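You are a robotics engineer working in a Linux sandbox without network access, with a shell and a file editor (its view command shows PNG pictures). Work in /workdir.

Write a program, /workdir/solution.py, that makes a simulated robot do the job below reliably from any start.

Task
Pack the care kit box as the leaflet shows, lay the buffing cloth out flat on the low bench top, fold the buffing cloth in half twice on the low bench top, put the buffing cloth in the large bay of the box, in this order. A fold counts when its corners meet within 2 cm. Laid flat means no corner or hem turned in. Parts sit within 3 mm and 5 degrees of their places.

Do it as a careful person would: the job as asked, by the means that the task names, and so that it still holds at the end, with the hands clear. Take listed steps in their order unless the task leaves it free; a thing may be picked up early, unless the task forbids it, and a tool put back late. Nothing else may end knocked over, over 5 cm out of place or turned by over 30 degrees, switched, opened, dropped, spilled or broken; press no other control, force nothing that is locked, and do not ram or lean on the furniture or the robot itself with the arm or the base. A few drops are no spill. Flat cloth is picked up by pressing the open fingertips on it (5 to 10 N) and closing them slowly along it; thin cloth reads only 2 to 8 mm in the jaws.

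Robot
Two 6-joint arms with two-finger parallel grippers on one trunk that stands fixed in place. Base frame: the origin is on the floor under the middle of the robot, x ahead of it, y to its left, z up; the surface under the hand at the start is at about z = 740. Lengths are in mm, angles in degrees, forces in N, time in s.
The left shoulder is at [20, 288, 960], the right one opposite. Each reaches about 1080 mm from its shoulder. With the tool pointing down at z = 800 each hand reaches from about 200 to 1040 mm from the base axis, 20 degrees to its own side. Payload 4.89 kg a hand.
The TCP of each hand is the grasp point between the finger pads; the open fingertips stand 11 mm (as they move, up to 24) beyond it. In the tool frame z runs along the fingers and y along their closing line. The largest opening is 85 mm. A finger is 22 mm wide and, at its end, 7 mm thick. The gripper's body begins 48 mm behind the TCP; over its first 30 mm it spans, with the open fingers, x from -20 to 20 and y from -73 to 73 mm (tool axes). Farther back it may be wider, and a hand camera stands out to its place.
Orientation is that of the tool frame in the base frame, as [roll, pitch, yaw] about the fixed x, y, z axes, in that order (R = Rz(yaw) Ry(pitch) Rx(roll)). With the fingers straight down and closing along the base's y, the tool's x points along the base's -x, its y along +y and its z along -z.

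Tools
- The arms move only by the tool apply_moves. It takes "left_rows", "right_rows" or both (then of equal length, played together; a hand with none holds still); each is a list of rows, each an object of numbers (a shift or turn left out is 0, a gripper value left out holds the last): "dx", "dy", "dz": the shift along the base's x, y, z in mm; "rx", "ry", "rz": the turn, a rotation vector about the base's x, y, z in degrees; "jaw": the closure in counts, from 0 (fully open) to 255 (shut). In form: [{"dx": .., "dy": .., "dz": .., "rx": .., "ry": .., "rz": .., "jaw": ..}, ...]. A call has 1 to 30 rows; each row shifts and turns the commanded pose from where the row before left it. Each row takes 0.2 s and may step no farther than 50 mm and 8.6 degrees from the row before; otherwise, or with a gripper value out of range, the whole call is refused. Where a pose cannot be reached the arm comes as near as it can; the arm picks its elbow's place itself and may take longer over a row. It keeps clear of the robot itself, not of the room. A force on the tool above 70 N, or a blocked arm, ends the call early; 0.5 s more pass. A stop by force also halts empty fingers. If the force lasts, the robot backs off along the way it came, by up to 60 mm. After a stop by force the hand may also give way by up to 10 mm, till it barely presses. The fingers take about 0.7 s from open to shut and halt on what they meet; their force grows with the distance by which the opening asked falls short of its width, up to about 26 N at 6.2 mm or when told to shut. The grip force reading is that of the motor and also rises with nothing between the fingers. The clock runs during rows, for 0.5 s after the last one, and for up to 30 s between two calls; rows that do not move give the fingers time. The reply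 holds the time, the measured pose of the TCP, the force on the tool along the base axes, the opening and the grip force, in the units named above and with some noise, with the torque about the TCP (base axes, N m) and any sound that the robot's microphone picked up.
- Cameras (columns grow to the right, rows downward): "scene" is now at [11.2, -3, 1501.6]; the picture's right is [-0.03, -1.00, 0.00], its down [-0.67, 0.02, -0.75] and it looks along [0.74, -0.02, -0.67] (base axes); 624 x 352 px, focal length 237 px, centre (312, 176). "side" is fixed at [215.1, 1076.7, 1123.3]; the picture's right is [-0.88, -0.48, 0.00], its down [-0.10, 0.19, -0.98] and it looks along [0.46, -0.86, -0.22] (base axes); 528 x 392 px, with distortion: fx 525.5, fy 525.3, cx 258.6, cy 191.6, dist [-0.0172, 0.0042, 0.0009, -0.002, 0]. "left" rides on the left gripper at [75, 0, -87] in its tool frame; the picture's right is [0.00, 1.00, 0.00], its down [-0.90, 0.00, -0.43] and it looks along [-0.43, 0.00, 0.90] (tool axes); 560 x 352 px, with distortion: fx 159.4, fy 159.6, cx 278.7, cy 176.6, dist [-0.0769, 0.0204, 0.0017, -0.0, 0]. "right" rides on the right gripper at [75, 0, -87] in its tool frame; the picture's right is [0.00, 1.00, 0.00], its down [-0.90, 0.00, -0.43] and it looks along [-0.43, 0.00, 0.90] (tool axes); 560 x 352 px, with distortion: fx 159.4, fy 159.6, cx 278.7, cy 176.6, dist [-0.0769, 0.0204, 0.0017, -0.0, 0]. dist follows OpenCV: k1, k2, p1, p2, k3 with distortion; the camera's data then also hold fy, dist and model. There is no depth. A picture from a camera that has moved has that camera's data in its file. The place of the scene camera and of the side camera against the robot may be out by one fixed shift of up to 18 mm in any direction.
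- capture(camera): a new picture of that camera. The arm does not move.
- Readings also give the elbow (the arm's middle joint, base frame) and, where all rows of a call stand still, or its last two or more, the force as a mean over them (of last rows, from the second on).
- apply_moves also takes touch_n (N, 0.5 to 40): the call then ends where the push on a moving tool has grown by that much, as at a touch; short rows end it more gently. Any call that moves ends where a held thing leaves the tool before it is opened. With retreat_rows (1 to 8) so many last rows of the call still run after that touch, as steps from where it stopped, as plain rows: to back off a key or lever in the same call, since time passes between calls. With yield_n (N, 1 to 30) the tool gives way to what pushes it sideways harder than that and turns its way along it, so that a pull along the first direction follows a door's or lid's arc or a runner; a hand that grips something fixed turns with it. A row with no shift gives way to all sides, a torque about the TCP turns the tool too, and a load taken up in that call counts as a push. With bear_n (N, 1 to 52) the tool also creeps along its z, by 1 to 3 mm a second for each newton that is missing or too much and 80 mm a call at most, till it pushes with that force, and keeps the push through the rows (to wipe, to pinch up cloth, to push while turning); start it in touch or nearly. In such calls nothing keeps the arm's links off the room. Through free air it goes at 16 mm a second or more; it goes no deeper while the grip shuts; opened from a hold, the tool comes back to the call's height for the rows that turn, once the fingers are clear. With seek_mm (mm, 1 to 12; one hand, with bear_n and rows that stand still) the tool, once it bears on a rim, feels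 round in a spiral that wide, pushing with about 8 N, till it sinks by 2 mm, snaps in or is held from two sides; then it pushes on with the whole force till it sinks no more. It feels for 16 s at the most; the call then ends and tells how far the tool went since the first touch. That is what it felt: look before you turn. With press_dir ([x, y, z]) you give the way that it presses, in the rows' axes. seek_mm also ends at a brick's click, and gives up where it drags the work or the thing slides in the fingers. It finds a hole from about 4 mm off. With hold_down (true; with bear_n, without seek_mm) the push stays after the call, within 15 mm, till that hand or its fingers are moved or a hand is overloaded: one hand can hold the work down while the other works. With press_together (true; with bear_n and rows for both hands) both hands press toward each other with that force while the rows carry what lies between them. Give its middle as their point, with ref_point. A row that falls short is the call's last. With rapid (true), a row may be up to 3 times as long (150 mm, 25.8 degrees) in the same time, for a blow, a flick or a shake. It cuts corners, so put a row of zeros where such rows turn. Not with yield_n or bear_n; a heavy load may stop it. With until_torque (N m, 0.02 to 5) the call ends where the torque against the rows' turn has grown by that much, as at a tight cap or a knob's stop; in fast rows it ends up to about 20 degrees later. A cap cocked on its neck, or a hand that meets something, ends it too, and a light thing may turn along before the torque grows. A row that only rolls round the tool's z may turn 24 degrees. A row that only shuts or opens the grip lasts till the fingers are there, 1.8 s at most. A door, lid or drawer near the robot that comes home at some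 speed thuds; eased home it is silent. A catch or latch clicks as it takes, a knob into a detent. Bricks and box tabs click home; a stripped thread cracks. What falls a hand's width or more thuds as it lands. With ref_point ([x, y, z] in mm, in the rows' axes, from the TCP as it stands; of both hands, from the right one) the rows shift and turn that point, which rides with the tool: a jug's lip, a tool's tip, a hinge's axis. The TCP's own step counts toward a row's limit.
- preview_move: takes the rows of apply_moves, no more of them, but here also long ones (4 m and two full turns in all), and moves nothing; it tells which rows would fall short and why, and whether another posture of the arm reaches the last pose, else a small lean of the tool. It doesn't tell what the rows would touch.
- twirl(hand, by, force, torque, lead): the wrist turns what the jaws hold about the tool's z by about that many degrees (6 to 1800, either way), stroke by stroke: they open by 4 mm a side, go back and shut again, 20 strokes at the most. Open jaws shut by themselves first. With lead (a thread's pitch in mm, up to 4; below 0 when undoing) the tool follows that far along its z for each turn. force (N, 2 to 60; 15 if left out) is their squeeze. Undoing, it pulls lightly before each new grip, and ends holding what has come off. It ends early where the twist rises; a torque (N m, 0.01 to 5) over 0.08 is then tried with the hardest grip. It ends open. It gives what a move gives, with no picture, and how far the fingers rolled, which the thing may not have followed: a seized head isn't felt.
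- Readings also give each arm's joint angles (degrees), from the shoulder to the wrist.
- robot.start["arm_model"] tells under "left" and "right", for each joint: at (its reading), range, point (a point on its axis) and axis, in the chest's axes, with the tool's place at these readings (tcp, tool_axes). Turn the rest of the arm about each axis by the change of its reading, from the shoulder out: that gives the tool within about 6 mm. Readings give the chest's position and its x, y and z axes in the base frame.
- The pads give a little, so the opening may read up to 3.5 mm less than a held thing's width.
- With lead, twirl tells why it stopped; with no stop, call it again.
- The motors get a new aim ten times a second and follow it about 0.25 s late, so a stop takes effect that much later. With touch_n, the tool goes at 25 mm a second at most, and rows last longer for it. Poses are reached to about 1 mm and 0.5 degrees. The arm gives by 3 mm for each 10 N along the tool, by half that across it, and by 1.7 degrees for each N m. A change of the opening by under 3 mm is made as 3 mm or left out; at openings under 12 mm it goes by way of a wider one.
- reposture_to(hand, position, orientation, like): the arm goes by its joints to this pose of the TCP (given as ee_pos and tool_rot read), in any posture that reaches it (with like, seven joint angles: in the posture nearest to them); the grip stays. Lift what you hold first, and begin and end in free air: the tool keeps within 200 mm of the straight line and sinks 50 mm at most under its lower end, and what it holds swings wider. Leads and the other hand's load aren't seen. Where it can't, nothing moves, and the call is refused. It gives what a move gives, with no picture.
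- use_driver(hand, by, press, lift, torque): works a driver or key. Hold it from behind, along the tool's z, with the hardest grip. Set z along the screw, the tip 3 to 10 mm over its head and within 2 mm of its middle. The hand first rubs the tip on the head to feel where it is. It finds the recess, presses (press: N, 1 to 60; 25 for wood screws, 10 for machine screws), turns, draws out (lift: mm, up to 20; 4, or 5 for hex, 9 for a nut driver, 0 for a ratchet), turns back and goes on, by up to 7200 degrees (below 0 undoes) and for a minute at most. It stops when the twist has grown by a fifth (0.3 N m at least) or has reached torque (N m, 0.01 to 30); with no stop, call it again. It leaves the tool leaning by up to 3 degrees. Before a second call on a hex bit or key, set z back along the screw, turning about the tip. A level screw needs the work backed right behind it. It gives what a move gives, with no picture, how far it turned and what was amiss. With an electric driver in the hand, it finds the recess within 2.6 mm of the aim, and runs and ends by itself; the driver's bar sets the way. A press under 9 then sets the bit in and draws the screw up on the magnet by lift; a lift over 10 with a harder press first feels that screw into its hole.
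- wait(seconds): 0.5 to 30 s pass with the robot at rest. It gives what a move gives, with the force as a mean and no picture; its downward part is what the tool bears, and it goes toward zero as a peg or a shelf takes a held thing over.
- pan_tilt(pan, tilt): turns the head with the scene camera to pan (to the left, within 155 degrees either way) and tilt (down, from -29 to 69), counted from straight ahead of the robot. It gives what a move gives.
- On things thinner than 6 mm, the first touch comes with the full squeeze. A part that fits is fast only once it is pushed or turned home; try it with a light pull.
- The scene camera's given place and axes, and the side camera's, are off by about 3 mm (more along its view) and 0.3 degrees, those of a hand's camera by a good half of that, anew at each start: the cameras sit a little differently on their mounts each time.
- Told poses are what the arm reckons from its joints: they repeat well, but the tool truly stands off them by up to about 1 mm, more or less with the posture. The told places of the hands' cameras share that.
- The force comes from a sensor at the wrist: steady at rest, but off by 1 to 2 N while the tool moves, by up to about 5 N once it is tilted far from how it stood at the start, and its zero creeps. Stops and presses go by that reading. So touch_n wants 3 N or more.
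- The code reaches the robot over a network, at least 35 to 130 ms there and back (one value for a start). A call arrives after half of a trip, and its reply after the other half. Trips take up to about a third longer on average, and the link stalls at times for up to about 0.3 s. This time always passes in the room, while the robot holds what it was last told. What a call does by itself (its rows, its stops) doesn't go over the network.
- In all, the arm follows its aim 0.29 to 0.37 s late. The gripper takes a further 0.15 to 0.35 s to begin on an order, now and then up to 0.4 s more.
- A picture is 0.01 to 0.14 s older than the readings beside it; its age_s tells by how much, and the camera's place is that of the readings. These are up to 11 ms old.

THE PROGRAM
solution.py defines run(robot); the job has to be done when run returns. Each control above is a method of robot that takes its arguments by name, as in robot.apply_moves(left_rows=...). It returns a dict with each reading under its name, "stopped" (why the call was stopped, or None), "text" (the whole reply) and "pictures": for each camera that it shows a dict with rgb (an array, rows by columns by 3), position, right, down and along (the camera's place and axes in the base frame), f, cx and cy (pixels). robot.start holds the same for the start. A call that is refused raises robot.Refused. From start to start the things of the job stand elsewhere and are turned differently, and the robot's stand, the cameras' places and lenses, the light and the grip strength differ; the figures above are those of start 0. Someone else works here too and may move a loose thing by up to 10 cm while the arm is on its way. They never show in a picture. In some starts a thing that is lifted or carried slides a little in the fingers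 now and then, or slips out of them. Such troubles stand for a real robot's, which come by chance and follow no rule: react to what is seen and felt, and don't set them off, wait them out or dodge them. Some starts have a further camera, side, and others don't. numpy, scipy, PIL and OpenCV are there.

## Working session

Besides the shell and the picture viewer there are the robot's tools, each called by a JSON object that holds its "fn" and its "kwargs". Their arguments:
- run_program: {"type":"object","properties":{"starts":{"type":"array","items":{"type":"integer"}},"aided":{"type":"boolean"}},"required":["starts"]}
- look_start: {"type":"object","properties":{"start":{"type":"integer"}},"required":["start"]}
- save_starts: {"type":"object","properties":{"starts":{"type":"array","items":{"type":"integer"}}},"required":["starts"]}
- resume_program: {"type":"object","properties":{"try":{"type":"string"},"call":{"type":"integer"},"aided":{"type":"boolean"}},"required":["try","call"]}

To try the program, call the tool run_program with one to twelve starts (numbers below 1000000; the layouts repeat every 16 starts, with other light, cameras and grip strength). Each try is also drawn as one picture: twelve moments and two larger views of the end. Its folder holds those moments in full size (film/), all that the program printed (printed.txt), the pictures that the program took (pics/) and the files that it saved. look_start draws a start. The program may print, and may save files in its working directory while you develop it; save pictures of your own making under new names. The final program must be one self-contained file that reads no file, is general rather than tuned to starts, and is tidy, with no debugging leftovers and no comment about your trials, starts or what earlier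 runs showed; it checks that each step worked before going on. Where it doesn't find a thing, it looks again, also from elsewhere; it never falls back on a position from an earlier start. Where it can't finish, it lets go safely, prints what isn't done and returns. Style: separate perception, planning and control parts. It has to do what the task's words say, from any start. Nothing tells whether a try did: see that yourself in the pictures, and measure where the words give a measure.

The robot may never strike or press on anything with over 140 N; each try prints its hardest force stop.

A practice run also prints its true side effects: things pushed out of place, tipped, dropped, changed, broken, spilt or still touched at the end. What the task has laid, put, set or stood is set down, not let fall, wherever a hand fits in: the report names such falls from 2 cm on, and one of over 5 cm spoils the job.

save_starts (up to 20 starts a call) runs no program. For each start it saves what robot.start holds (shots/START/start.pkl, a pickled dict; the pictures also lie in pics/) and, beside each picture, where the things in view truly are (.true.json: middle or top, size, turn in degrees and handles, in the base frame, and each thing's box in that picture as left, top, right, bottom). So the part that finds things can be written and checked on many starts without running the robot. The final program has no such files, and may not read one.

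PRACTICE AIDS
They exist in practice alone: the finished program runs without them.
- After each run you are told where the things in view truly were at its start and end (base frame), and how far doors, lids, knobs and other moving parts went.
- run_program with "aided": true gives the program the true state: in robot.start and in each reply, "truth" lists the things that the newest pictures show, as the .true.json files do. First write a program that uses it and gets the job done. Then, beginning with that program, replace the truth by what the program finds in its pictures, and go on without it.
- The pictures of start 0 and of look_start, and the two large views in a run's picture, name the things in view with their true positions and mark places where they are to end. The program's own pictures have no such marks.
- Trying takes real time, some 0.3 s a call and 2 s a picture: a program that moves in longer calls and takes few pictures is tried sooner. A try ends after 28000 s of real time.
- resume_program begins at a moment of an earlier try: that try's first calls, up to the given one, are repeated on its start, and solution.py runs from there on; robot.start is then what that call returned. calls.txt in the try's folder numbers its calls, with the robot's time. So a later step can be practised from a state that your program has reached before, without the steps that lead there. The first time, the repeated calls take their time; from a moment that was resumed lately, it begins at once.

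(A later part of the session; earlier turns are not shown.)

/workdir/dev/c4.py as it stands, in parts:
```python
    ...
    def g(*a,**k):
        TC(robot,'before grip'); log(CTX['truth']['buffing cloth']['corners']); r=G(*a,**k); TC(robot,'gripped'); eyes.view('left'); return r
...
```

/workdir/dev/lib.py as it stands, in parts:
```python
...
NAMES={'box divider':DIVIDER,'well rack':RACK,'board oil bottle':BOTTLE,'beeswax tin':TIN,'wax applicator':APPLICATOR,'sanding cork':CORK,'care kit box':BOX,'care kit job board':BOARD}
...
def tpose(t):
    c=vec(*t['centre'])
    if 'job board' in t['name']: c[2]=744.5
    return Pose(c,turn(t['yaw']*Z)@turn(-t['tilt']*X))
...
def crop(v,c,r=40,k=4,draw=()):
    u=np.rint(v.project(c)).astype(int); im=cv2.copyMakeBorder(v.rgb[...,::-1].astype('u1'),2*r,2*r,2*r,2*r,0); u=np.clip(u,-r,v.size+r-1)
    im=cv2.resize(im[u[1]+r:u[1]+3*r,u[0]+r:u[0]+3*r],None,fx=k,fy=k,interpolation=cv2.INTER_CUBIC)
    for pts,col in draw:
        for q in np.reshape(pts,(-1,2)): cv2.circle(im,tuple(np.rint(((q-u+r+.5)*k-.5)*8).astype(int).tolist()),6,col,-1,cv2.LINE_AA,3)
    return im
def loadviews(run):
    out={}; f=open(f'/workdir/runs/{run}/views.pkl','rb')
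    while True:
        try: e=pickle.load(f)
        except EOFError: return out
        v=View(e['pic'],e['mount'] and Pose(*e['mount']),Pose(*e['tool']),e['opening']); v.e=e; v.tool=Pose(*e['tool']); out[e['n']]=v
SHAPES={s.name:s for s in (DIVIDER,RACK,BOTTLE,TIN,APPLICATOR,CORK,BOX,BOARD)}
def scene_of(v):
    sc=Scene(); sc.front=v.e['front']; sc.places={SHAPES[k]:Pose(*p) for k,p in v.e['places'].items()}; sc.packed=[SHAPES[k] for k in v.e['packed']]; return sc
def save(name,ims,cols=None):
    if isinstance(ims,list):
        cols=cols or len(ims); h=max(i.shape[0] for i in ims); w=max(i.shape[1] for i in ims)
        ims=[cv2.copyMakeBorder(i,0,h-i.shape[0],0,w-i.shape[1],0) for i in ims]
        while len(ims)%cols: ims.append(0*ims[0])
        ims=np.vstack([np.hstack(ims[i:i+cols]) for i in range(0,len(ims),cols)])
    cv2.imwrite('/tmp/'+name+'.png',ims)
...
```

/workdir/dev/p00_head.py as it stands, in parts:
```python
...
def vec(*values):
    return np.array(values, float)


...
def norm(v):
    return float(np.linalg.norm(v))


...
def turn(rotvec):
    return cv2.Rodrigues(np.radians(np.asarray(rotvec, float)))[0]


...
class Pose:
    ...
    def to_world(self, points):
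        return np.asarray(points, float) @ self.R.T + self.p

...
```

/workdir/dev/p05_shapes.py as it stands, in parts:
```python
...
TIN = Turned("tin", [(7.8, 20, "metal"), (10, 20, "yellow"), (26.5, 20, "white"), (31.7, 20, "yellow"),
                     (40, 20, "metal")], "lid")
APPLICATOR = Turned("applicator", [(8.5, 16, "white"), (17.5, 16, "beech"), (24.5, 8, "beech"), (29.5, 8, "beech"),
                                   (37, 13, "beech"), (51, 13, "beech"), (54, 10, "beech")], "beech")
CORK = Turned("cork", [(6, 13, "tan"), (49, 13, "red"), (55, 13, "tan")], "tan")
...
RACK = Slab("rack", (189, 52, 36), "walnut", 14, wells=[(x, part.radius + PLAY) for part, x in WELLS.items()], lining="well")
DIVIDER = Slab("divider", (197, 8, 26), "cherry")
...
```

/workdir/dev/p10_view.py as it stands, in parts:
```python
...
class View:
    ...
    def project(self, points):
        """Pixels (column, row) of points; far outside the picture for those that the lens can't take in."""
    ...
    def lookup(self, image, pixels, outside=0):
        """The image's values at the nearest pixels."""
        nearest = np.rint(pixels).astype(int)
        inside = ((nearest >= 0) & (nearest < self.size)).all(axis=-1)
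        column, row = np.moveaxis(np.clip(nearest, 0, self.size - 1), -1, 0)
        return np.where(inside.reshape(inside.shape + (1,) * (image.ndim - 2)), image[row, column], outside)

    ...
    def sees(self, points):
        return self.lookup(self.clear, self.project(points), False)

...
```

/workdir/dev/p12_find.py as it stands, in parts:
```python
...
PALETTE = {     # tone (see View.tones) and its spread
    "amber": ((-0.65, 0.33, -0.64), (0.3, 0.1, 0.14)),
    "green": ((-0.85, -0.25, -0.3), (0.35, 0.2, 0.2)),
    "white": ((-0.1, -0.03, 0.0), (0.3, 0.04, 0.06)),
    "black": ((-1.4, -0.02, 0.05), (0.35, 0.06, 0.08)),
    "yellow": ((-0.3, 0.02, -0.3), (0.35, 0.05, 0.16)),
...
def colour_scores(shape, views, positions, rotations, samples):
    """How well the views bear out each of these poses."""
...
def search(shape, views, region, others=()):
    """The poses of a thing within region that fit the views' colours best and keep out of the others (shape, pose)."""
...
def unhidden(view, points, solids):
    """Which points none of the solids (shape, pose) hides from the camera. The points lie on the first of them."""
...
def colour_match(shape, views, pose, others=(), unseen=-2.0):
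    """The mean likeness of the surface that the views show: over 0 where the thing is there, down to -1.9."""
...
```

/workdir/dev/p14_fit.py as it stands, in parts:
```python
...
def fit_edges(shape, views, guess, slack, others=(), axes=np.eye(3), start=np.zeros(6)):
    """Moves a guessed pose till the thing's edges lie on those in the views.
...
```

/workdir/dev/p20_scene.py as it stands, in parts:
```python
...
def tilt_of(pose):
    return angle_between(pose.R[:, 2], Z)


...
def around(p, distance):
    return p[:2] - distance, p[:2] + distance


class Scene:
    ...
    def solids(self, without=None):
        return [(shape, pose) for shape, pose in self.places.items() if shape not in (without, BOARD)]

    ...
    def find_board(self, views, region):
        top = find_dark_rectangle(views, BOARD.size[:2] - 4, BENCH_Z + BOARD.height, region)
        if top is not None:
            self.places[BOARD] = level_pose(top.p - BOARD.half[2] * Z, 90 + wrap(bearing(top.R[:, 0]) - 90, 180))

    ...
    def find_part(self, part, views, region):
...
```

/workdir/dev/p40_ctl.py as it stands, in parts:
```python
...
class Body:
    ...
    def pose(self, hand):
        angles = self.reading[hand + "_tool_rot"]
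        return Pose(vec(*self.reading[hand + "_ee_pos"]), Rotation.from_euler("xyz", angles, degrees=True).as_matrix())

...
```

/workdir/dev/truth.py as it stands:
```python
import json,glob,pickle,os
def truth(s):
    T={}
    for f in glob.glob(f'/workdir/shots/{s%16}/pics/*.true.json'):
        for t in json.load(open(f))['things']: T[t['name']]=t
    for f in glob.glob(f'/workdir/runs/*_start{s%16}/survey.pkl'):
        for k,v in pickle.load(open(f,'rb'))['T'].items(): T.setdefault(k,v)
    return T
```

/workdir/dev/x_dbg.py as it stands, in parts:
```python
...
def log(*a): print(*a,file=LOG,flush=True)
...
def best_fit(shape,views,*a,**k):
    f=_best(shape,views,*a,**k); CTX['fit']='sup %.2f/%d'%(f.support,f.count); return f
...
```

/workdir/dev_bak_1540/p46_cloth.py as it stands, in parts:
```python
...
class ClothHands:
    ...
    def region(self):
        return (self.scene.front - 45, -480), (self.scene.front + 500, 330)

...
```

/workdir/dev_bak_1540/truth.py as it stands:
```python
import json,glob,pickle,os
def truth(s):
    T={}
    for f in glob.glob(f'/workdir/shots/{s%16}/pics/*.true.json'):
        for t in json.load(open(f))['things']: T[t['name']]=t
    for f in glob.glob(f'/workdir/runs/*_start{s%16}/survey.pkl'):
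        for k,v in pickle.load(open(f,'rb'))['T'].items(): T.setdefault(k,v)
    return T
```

```bash
cd /workdir; ls runs/*/views.pkl | tr '\n' ' '; cat > dev/t_bench.py <<'E'
exec(open('/workdir/dev/lib.py').read())
import re,time
INV={v:k for k,v in NAMES.items()}
def cases(run):
    V=loadviews(run); seen=set()
    for l in open(f'/workdir/runs/{run}/log.txt'):
        m=re.match(r'refit_part (\w+) \[([\d, ]+)\]',l)
        if m and m.group(0) not in seen:
            seen.add(m.group(0)); ns=[int(x) for x in m.group(2).split(',')]
            if len(ns)<=5: yield SHAPES[m.group(1)],ns,[V[n] for n in ns]
only=os.environ.get('ONLY'); bad=0; n=0; T=0
for run in sys.argv[1:]:
    sc=None; last=None
    for part,ns,views in cases(run):
        if only and part.name not in only: continue
        t=views[-1].e['truth'].get(INV[part])
        if not t: continue
        if ns!=last:
            sc=scene_of(views[-1]); last=ns
            if len(ns)>2: sc.find_board(views, ((sc.front + 100, -720), (sc.front + 330, -330)))
        if len(ns)>2: region=((sc.front,-800),(sc.front+500,-230))
        else: region=around(sc.places[part].p if part in sc.places else vec(*t['centre']),130)
        inreg=(vec(*t['centre'])[:2]>vec(*region[0])).all() and (vec(*t['centre'])[:2]<vec(*region[1])).all()
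        t0=time.process_time(); ok=sc.find_part(part,views,region); T+=time.process_time()-t0; n+=1
        if ok:
            P=sc.places[part]; d=P.p-vec(*t['centre']); tt=t['tilt']; tl=tilt_of(P)
            if part in (DIVIDER,CORK): tt=min(tt,180-tt); tl=min(tl,180-tl)
            if norm(d)>(2.5 if len(ns)<3 else 5) or abs(tl-tt)>(3 if len(ns)<3 else 8): bad+=1; print(run,part.name,ns,'off',d.round(1),'tilt %.0f/%d'%(tl,t['tilt']),t['centre'],flush=True)
        elif inreg: bad+=1; print(run,part.name,ns,'NOT FOUND',t['centre'],t['tilt'],flush=True)
print('bad',bad,'of',n,'%.1fs each'%(T/max(n,1)))
E
(OMP_NUM_THREADS=1 python3 dev/t_bench.py 031_start{0,1,2,3,9} > /tmp/b1.txt &  OMP_NUM_THREADS=1 python3 dev/t_bench.py 031_start{4,5,13} > /tmp/b2.txt; wait); cat /tmp/b1.txt /tmp/b2.txt
```

```text
runs/028_start13/views.pkl runs/028_start2/views.pkl runs/028_start3/views.pkl runs/028_start9/views.pkl runs/030_start13/views.pkl runs/030_start2/views.pkl runs/030_start3/views.pkl runs/030_start9/views.pkl runs/031_start0/views.pkl runs/031_start1/views.pkl runs/031_start13/views.pkl runs/031_start2/views.pkl runs/031_start3/views.pkl runs/031_start4/views.pkl runs/031_start5/views.pkl runs/031_start9/views.pkl runs/032_start0/views.pkl runs/032_start11/views.pkl runs/032_start15/views.pkl runs/032_start7/views.pkl runs/033_start0/views.pkl runs/034_start0/views.pkl runs/035_start0/views.pkl runs/035_start11/views.pkl runs/035_start15/views.pkl runs/035_start7/views.pkl runs/036_start1/views.pkl runs/036_start11/views.pkl runs/036_start15/views.pkl runs/036_start6/views.pkl runs/037_start0/views.pkl runs/039_start1/views.pkl runs/039_start10/views.pkl runs/039_start15/views.pkl runs/039_start2/views.pkl runs/040_start10/views.pkl runs/041_start10/views.pkl 031_start0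 rack [37, 39, 41, 43, 45] off [ 0.6 21.1 -2.7] tilt 109/0 [750.0, -535.0, 767.0]
031_start1 rack [37, 39, 41, 43, 45] off [ 2.3 35.3 -0.4] tilt 0/0 [740.0, -544.0, 767.0]
031_start1 divider [37, 39, 41, 43, 45] NOT FOUND [647.0, -458.0, 762.0] 0
031_start1 applicator [37, 39, 41, 43, 45] off [ 0.1  1.8 -6.8] tilt 25/0 [909.0, -591.0, 776.0]
031_start2 divider [74, 76] off [-0.5 -0.   1.7] tilt 67/90 [679.0, -350.0, 756.0]
031_start2 divider [90, 92] NOT FOUND [675.0, -349.0, 762.0] 29
031_start2 divider [94, 96, 98, 100, 102] NOT FOUND [675.0, -349.0, 762.0] 29
031_start2 divider [118, 120, 122, 124, 126] off [-5.  10.1  4.3] tilt 9/29 [675.0, -349.0, 762.0]
031_start2 divider [128, 130] NOT FOUND [675.0, -349.0, 762.0] 29
031_start2 divider [132, 134, 136, 138, 140] off [-5.8  5.2  3.8] tilt 10/29 [675.0, -349.0, 762.0]
031_start2 divider [146, 148] off [ 1.2 24.7 -2.1] tilt 27/29 [675.0, -349.0, 762.0]
031_start2 applicator [461, 463] off [-0.5  0.3  3.8] tilt 0/0 [895.0, -411.0, 776.0]
031_start3 divider [38, 40, 42, 44, 46] off [-3.   0.4  1. ] tilt 13/0 [657.0, -458.0, 765.0]
031_start3 applicator [155, 157] off [0.6 1.6 2.6] tilt 0/0 [909.0, -534.0, 776.0]
bad 14 of 105 3.8s each
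031_start4 divider [113, 115] off [ -7.2 -89.6 -24.6] tilt 14/164 [690.0, -35.0, 779.0]
031_start4 divider [117, 119] off [ -1.9 -12.9  -4.7] tilt 16/164 [690.0, -35.0, 779.0]
031_start4 divider [126, 128] off [-1.7 -8.4 -2.9] tilt 15/164 [690.0, -35.0, 779.0]
031_start5 divider [45, 47, 49, 51, 53] NOT FOUND [652.0, -421.0, 762.0] 0
031_start5 tin [81, 83, 85, 87, 89] NOT FOUND [953.0, -364.0, 766.0] 23
031_start5 divider [81, 83, 85, 87, 89] off [-2.8 -2.7  0.6] tilt 17/0 [651.0, -421.0, 762.0]
031_start5 tin [292, 294] NOT FOUND [690.0, -110.0, 760.0] 0
031_start13 tin [46, 48, 50, 52, 54] NOT FOUND [822.0, -598.0, 769.0] 0
031_start13 divider [46, 48, 50, 52, 54] off [-2.  -0.1  0.9] tilt 11/0 [671.0, -482.0, 765.0]
bad 9 of 110 3.9s each
```

```bash
cd /workdir; cat > /tmp/t1.py <<'E'
exec(open('/workdir/dev/lib.py').read())
INV={v:k for k,v in NAMES.items()}
C=[('031_start0',RACK,[37,39,41,43,45]),('031_start1',RACK,[37,39,41,43,45]),('031_start1',DIVIDER,[37,39,41,43,45]),('031_start1',APPLICATOR,[37,39,41,43,45]),('031_start2',DIVIDER,[74,76]),('031_start2',DIVIDER,[90,92]),('031_start2',DIVIDER,[146,148]),('031_start4',DIVIDER,[113,115]),('031_start4',DIVIDER,[126,128]),('031_start5',DIVIDER,[45,47,49,51,53]),('031_start5',TIN,[81,83,85,87,89]),('031_start5',TIN,[292,294]),('031_start13',TIN,[46,48,50,52,54]),('031_start13',DIVIDER,[46,48,50,52,54])]
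ims=[];cache={}
for run,part,ns in C:
    if run not in cache: cache={run:loadviews(run)}
    V=[cache[run][n] for n in ns]; t=V[-1].e['truth'][INV[part]]; P=tpose(t); sc=scene_of(V[-1])
    best=max((best_fit(part,V,Pose(P.p,turn(t['yaw']*Z)@turn(s*t['tilt']*a)),(3,3,3,6,6,6),sc.solids(without=part)) for s in (1,-1) for a in (X,Y)),key=lambda f:f.count*f.support)
    print(run,part.name,'true-start fit: sup %.2f/%d col %.2f'%(best.support,best.count,colour_match(part,V,best.pose,sc.solids(without=part))),(best.pose.p-P.p).round(1),'tilt %.0f'%tilt_of(best.pose),'score %.2f'%colour_scores(part,V,best.pose.p[None],best.pose.R[None],1500)[0],end=' | ')
    G=search(part,V,around(P.p,130),sc.solids(without=part)); print([((g.p-P.p).round(0).tolist(),round(tilt_of(g)),round(float(colour_scores(part,V,g.p[None],g.R[None],1500)[0]),2)) for g in G])
    v=max(V,key=lambda v:v.sees(best.pose.to_world(part.skin)).mean()-norm(v.camera.p-P.p)/2000)
    ims.append(crop(v,P.p,r=80 if part in (RACK,DIVIDER) else 40,k=2 if part in (RACK,DIVIDER) else 4))
save('out',ims,5)
E
OMP_NUM_THREADS=1 python3 /tmp/t1.py
```

```text
031_start0 rack true-start fit: sup 0.98/383 col 1.61 [ 0.4 -0.1 -0.4] tilt 0 score 1.06 | [([-3.0, 35.0, -4.0], 6, 0.66), ([2.0, 14.0, 2.0], 80, 0.56), ([-1.0, 45.0, -4.0], 9, 0.54)]
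031_start1 rack true-start fit: sup 0.99/347 col 1.65 [ 0.9 -1.  -0.3] tilt 0 score 1.07 | [([0.0, 37.0, -2.0], 4, 0.69), ([2.0, 44.0, -1.0], 9, 0.54)]
031_start1 divider true-start fit: sup 0.91/207 col 0.11 [ 0.1 -1.2 -0.1] tilt 1 score 0.09 | [([-3.0, -2.0, 0.0], 23, 0.32), ([-3.0, -20.0, 5.0], 32, 0.27), ([-4.0, -22.0, 3.0], 30, 0.26)]
031_start1 applicator true-start fit: sup 0.62/45 col 1.49 [ 1.4  0.3 -1.7] tilt 1 score 0.58 | [([1.0, -1.0, -1.0], 14, 0.62), ([-1.0, -2.0, 1.0], 12, 0.6)]
031_start2 divider true-start fit: sup 0.78/98 col 1.42 [-0.1 -1.7 -0.8] tilt 87 score 1.02 | [([1.0, -2.0, -3.0], 84, 1.0), ([1.0, -5.0, -2.0], 75, 1.0), ([1.0, -0.0, -1.0], 89, 1.0)]
031_start2 divider true-start fit: sup 0.98/127 col 0.16 [-0.3 -1.4 -0. ] tilt 27 score 0.08 | [([-3.0, -3.0, 1.0], 10, 0.17)]
031_start2 divider true-start fit: sup 0.94/129 col 0.45 [ 0.  -1.1  0.1] tilt 27 score 0.22 | [([-4.0, 11.0, 4.0], 7, 0.23), ([-0.0, 38.0, -1.0], 9, 0.21), ([-5.0, -21.0, 3.0], 5, 0.2)]
031_start4 divider true-start fit: sup 0.98/122 col 1.18 [-0.9  0.3 -0.6] tilt 164 score 0.48 | [([-3.0, -27.0, -11.0], 5, 0.25), ([-4.0, -4.0, -12.0], 5, 0.24), ([-6.0, -52.0, -19.0], 5, 0.23)]
031_start4 divider true-start fit: sup 0.97/134 col 1.33 [-1.   0.5 -0.4] tilt 165 score 0.58 | [([-5.0, -11.0, -14.0], 5, 0.24), ([-6.0, -8.0, -16.0], 6, 0.22), ([-8.0, -1.0, -20.0], 6, 0.21)]
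031_start5 divider true-start fit: sup 0.95/228 col 0.20 [-0.4 -0.5  0.2] tilt 2 score 0.15 | [([-1.0, 2.0, -1.0], 5, 0.25), ([-2.0, 1.0, -1.0], 7, 0.24)]
031_start5 tin true-start fit: sup 0.70/198 col 0.68 [-0.9  0.1 -0.1] tilt 25 score 0.57 | [([-78.0, -35.0, 3.0], 166, 0.6), ([-69.0, -33.0, 2.0], 108, 0.51), ([-55.0, -37.0, 0.0], 112, 0.51)]
031_start5 tin true-start fit: sup 0.78/133 col -0.36 [ 0.2 -0.3 -0.4] tilt 2 score -0.15 | [([5.0, 1.0, 3.0], 6, -0.19)]
031_start13 tin true-start fit: sup 0.71/104 col 1.43 [ 0.   0.7 -1.8] tilt 2 score 0.55 | [([3.0, 3.0, -9.0], 4, 0.56)]
031_start13 divider true-start fit: sup 0.83/172 col 0.46 [-2.  -0.1  0.7] tilt 11 score 0.25 | [([-2.0, -0.0, 1.0], 23, 0.45), ([-3.0, -11.0, -0.0], 18, 0.4)]
```

View /tmp/out.png

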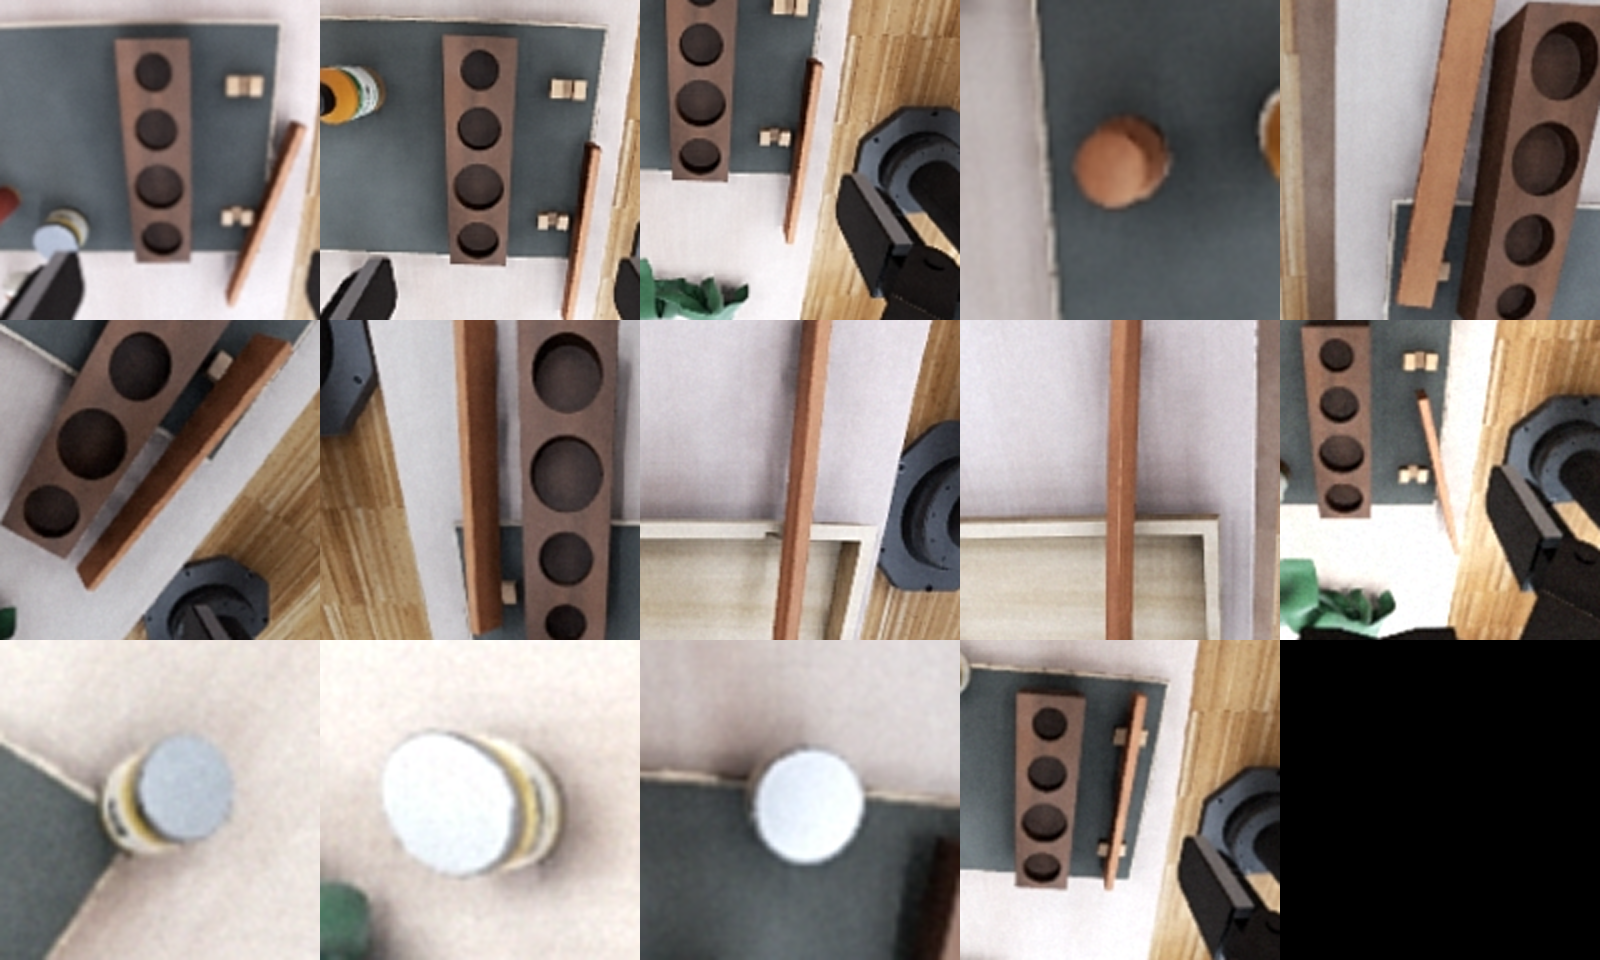

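```bash
cd /workdir; cat > /tmp/t2.py <<'E'
exec(open('/workdir/dev/lib.py').read())
import re
INV={v:k for k,v in NAMES.items()}
out=[]
for run in sys.argv[2:]:
    Vs=loadviews(run); seen=set()
    for l in open(f'/workdir/runs/{run}/log.txt'):
        m=re.match(r'refit_part (\w+) \[([\d, ]+)\]',l)
        if not m or m.group(0) in seen: continue
        seen.add(m.group(0)); ns=[int(x) for x in m.group(2).split(',')]; part=SHAPES[m.group(1)]
        if len(ns)>5: continue
        V=[Vs[n] for n in ns]; t=V[-1].e['truth'].get(INV[part])
        if not t: continue
        sc=scene_of(V[-1]); P=tpose(t); O=sc.solids(without=part)
        ways=[(1,X)] if t['tilt']<2 else [(s,a) for s in (1,-1) for a in (X,Y)]
        F=[fit_edges(part,V,Pose(P.p,turn(t['yaw']*Z)@turn(s*t['tilt']*a)),(2,2,2,3,3,3),O) for s,a in ways]
        best=max(F,key=lambda f:f.support*f.count*(1+0.3*colour_match(part,V,f.pose,O)))
        if best.support<0.5 or norm(best.pose.p-P.p)>3: continue
        pose=best.pose; k=np.random.default_rng(0).permutation(len(part.skin))[:600]; pts=pose.to_world(part.skin[k]); nr=part.normals[k]@pose.R.T
        for v in V:
            s=v.camera.p-pts; f=(s*nr).sum(1)/np.linalg.norm(s,axis=1); ok=(f>0.25)&v.sees(pts)&unhidden(v,pts,[(part,pose),*O])
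            T=v.lookup(v.tones,v.project(pts)); raw=v.lookup(v.rgb,v.project(pts))
            for c in set(part.colours[k][ok]):
                q=ok&(part.colours[k]==c); out.append((run,part.name,c,T[q],f[q],nr[q][:,2],raw[q],v.white))
pickle.dump(out,open(sys.argv[1],'wb'))
E
(OMP_NUM_THREADS=1 python3 /tmp/t2.py /tmp/c1.pkl 031_start{0,1,2,3,9} 028_start{2,13} & OMP_NUM_THREADS=1 python3 /tmp/t2.py /tmp/c2.pkl 031_start{4,5,13} 030_start{2,3,9,13}; wait)
cat > /tmp/t3.py <<'E'
exec(open('/workdir/dev/lib.py').read())
D=pickle.load(open('/tmp/c1.pkl','rb'))+pickle.load(open('/tmp/c2.pkl','rb'))
ims=[]
for c in PALETTE:
    T=np.concatenate([d[3] for d in D if d[2]==c]); im=np.full((260,400,3),255,'u1')
    for ch,col in ((1,(0,0,220)),(2,(220,80,0))):
        for t in T[::max(len(T)//2500,1)]: cv2.circle(im,(int(330+t[0]*130),int(130-t[ch]*140)),0,col,-1)
        m,s=PALETTE[c]; cv2.ellipse(im,(int(330+m[0]*130),int(130-m[ch]*140)),(int(s[0]*130*2),int(s[ch]*140*2)),0,0,360,(0,0,0),1)
    cv2.line(im,(0,130),(400,130),(180,180,180)); cv2.line(im,(330,0),(330,260),(180,180,180)); cv2.putText(im,c+' %d'%len(T),(5,15),0,.5,(0,0,0)); ims.append(im)
save('out',ims,4)
E
python3 /tmp/t3.py
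```

```text
(no output)
```

View /tmp/out.png

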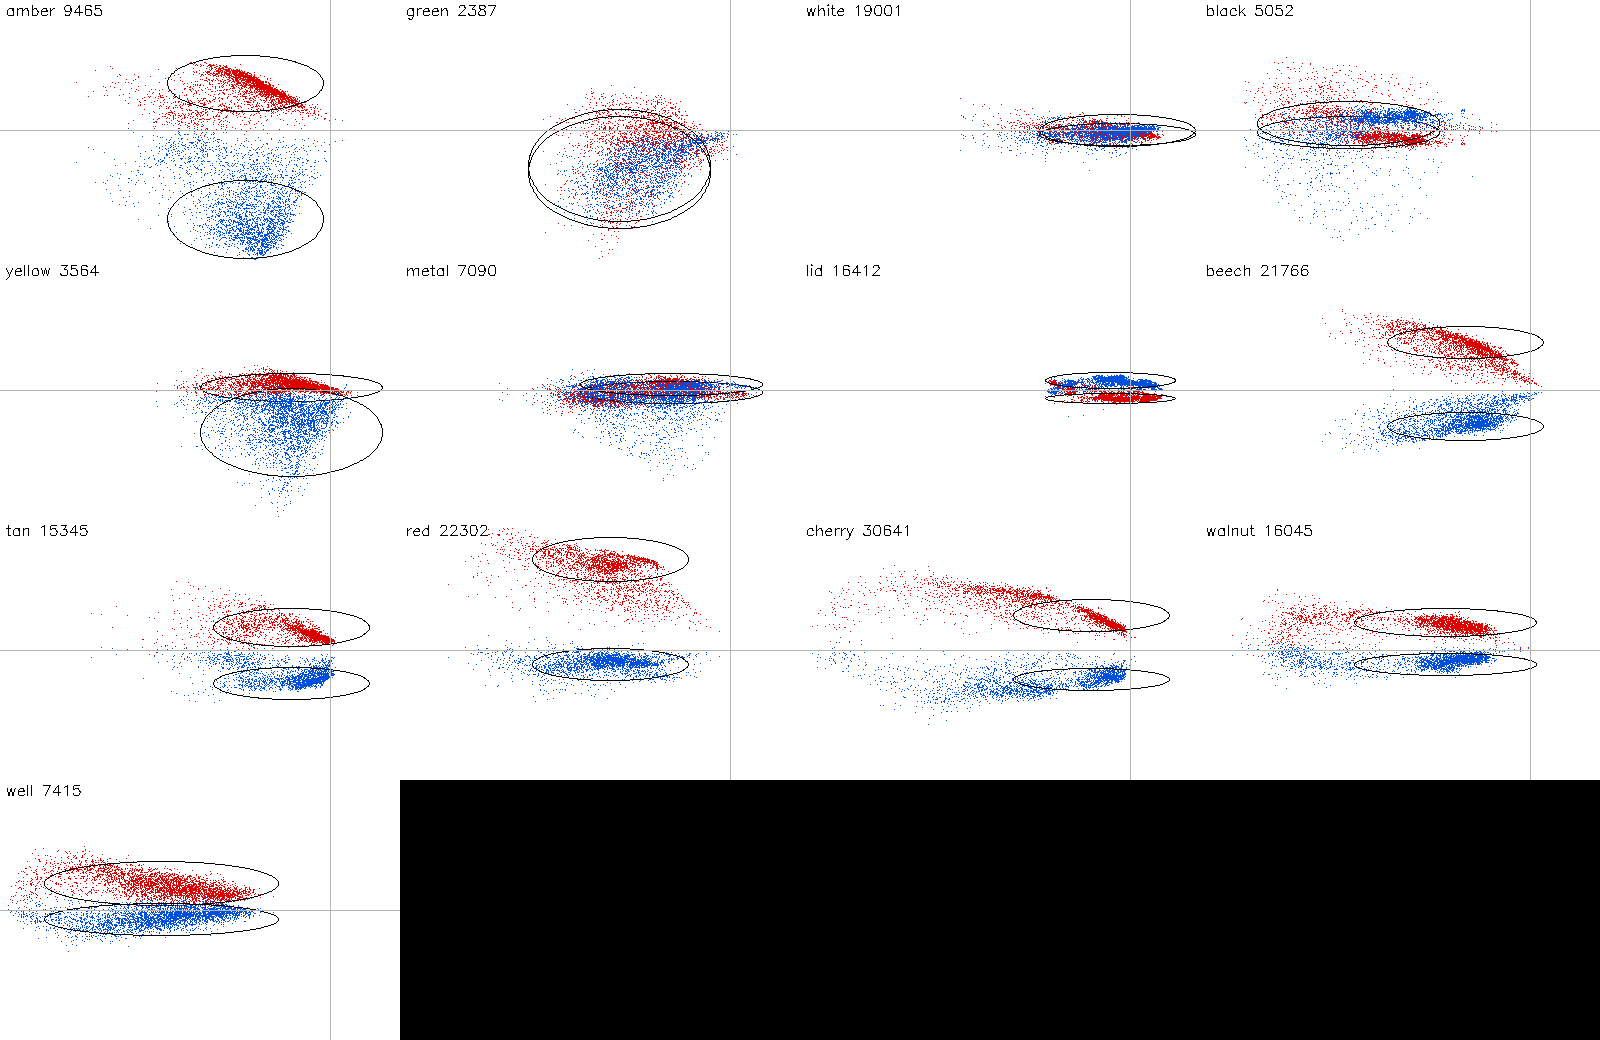

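```bash
cd /workdir; cat > /tmp/t3.py <<'E'
exec(open('/workdir/dev/lib.py').read())
D=pickle.load(open('/tmp/c1.pkl','rb'))+pickle.load(open('/tmp/c2.pkl','rb'))
for c in PALETTE:
    T=np.concatenate([d[3][d[4]>0.35] for d in D if d[2]==c]); L=T[:,0]
    q=np.percentile(L,(3,10,25,50,75,90,98)); print(c,len(T))
    s=''
    for l in q:
        near=T[np.argsort(np.abs(L-l))[:max(len(T)//25,60)]]; m=np.median(near,0); sp=1.48*np.median(np.abs(near-m),0); s+='  %.2f:(%.2f±%.2f %.2f±%.2f)'%(l,m[1],sp[1],m[2],sp[2])
    print(s)
for run in sorted(set(d[0] for d in D)):
    T=np.concatenate([d[3] for d in D if d[2]=='lid' and d[0]==run] or [np.zeros((1,3))]); W=np.array([d[7] for d in D if d[0]==run]); print(run,np.percentile(T,(10,50,90),axis=0).round(2).T.tolist(),'white',np.percentile(W,(10,90),axis=0).round().tolist())
E
python3 /tmp/t3.py
```

```text
amber 7730
  -1.34:(0.20±0.09 -0.25±0.13)  -1.04:(0.24±0.15 -0.34±0.25)  -0.80:(0.39±0.06 -0.59±0.19)  -0.61:(0.36±0.03 -0.68±0.17)  -0.47:(0.29±0.02 -0.72±0.13)  -0.37:(0.24±0.02 -0.61±0.13)  -0.22:(0.19±0.03 -0.41±0.14)
green 1303
  -1.22:(-0.18±0.27 -0.42±0.13)  -1.08:(-0.07±0.24 -0.46±0.16)  -0.94:(-0.26±0.40 -0.34±0.10)  -0.76:(-0.17±0.32 -0.30±0.13)  -0.57:(-0.09±0.12 -0.27±0.18)  -0.38:(-0.20±0.10 -0.14±0.06)  -0.13:(-0.15±0.06 -0.06±0.02)
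white 14058
  -0.76:(0.01±0.05 -0.05±0.05)  -0.52:(-0.01±0.04 -0.03±0.05)  -0.27:(-0.01±0.04 -0.03±0.04)  -0.07:(-0.02±0.02 -0.01±0.02)  0.03:(-0.03±0.01 -0.00±0.01)  0.11:(-0.03±0.01 0.00±0.01)  0.18:(-0.04±0.01 0.01±0.01)
black 4451
  -1.98:(0.14±0.09 -0.07±0.11)  -1.75:(0.14±0.12 -0.06±0.14)  -1.45:(0.07±0.10 0.01±0.09)  -1.18:(-0.04±0.03 0.08±0.03)  -0.96:(-0.07±0.02 0.10±0.03)  -0.85:(-0.07±0.03 0.09±0.03)  -0.63:(-0.06±0.05 0.07±0.06)
yellow 2562
  -0.88:(0.04±0.05 -0.18±0.15)  -0.67:(0.05±0.05 -0.21±0.12)  -0.47:(0.06±0.04 -0.28±0.14)  -0.30:(0.05±0.03 -0.32±0.21)  -0.17:(0.03±0.02 -0.24±0.10)  -0.05:(0.00±0.02 -0.17±0.07)  0.05:(-0.01±0.02 -0.13±0.06)
metal 5237
  -1.25:(-0.05±0.04 -0.03±0.06)  -1.10:(-0.06±0.03 -0.01±0.05)  -0.92:(-0.04±0.06 -0.05±0.11)  -0.60:(0.02±0.05 -0.09±0.12)  -0.38:(0.03±0.03 -0.02±0.06)  -0.24:(-0.00±0.04 0.00±0.05)  0.02:(-0.03±0.02 0.02±0.04)
lid 16308
  -0.56:(0.05±0.02 -0.01±0.02)  -0.44:(-0.01±0.02 0.04±0.01)  -0.20:(-0.06±0.01 0.08±0.01)  -0.07:(-0.06±0.01 0.07±0.02)  0.09:(-0.06±0.02 0.04±0.02)  0.15:(-0.06±0.01 0.04±0.01)  0.20:(-0.06±0.01 0.03±0.01)
beech 18685
  -1.18:(0.44±0.08 -0.30±0.08)  -0.97:(0.42±0.06 -0.29±0.06)  -0.71:(0.37±0.07 -0.25±0.08)  -0.48:(0.33±0.04 -0.24±0.05)  -0.33:(0.28±0.03 -0.22±0.05)  -0.22:(0.22±0.04 -0.18±0.06)  -0.06:(0.10±0.04 -0.06±0.03)
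tan 13830
  -0.93:(0.21±0.12 -0.10±0.06)  -0.70:(0.17±0.09 -0.12±0.10)  -0.46:(0.20±0.07 -0.21±0.05)  -0.19:(0.12±0.02 -0.22±0.04)  -0.10:(0.10±0.01 -0.22±0.02)  -0.04:(0.08±0.01 -0.19±0.04)  0.00:(0.07±0.02 -0.18±0.02)
red 17286
  -1.58:(0.69±0.06 -0.11±0.06)  -1.34:(0.66±0.08 -0.13±0.05)  -1.13:(0.61±0.08 -0.09±0.05)  -0.93:(0.60±0.06 -0.09±0.04)  -0.76:(0.61±0.08 -0.10±0.03)  -0.62:(0.62±0.04 -0.10±0.02)  -0.50:(0.48±0.15 -0.11±0.04)
cherry 19652
  -1.87:(0.45±0.08 -0.23±0.10)  -1.43:(0.46±0.05 -0.34±0.06)  -0.96:(0.41±0.04 -0.29±0.05)  -0.27:(0.24±0.02 -0.20±0.04)  -0.16:(0.19±0.02 -0.19±0.03)  -0.09:(0.17±0.01 -0.19±0.03)  -0.05:(0.15±0.01 -0.18±0.03)
walnut 13441
  -1.73:(0.26±0.05 -0.10±0.05)  -1.32:(0.25±0.04 -0.13±0.05)  -0.76:(0.20±0.03 -0.09±0.03)  -0.60:(0.18±0.04 -0.08±0.03)  -0.46:(0.16±0.03 -0.06±0.03)  -0.39:(0.15±0.02 -0.06±0.02)  -0.30:(0.14±0.02 -0.06±0.02)
well 7415
  -2.23:(0.22±0.09 -0.05±0.05)  -1.89:(0.29±0.07 -0.10±0.07)  -1.56:(0.20±0.07 -0.07±0.06)  -1.26:(0.16±0.06 -0.05±0.05)  -1.00:(0.14±0.05 -0.03±0.04)  -0.82:(0.11±0.03 -0.02±0.03)  -0.68:(0.12±0.03 -0.02±0.02)
028_start13 [[-0.57, -0.26, -0.14], [-0.07, -0.03, 0.04], [-0.01, 0.05, 0.08]] white [[225.0, 219.0, 217.0], [253.0, 247.0, 246.0]]
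030_start13 [[-0.42, -0.1, 0.19], [-0.07, -0.05, -0.0], [0.0, 0.04, 0.09]] white [[220.0, 212.0, 209.0], [249.0, 244.0, 243.0]]
030_start2 [[-0.52, -0.1, -0.02], [-0.07, -0.06, 0.02], [0.04, 0.07, 0.08]] white [[181.0, 179.0, 181.0], [210.0, 208.0, 210.0]]
030_start3 [[-0.1, 0.07, 0.17], [-0.08, -0.06, -0.05], [0.03, 0.06, 0.07]] white [[195.0, 181.0, 176.0], [228.0, 213.0, 208.0]]
030_start9 [[-0.11, 0.07, 0.19], [-0.08, -0.07, -0.04], [0.02, 0.05, 0.08]] white [[182.0, 187.0, 196.0], [202.0, 208.0, 219.0]]
031_start0 [[-0.1, 0.07, 0.13], [-0.07, -0.06, -0.04], [0.03, 0.05, 0.07]] white [[205.0, 199.0, 202.0], [233.0, 225.0, 228.0]]
031_start1 [[0.0, 0.0, 0.0], [0.0, 0.0, 0.0], [0.0, 0.0, 0.0]] white [[205.0, 198.0, 198.0], [230.0, 224.0, 224.0]]
031_start13 [[-0.19, -0.06, 0.18], [-0.07, -0.06, -0.03], [-0.0, 0.05, 0.09]] white [[221.0, 216.0, 216.0], [248.0, 239.0, 238.0]]
031_start2 [[-0.26, -0.07, 0.02], [-0.07, -0.06, -0.05], [0.05, 0.07, 0.09]] white [[185.0, 181.0, 182.0], [217.0, 213.0, 213.0]]
031_start3 [[-0.16, 0.06, 0.17], [-0.08, -0.06, -0.05], [0.03, 0.06, 0.07]] white [[201.0, 186.0, 179.0], [218.0, 202.0, 197.0]]
031_start4 [[-0.07, 0.04, 0.17], [-0.07, -0.06, -0.04], [0.03, 0.04, 0.06]] white [[196.0, 190.0, 195.0], [222.0, 217.0, 223.0]]
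031_start5 [[-0.17, 0.08, 0.13], [-0.07, -0.03, -0.01], [0.01, 0.04, 0.07]] white [[240.0, 231.0, 224.0], [255.0, 255.0, 253.0]]
031_start9 [[-0.24, 0.0, 0.21], [-0.09, -0.07, -0.04], [0.01, 0.05, 0.09]] white [[177.0, 181.0, 191.0], [198.0, 203.0, 214.0]]
```

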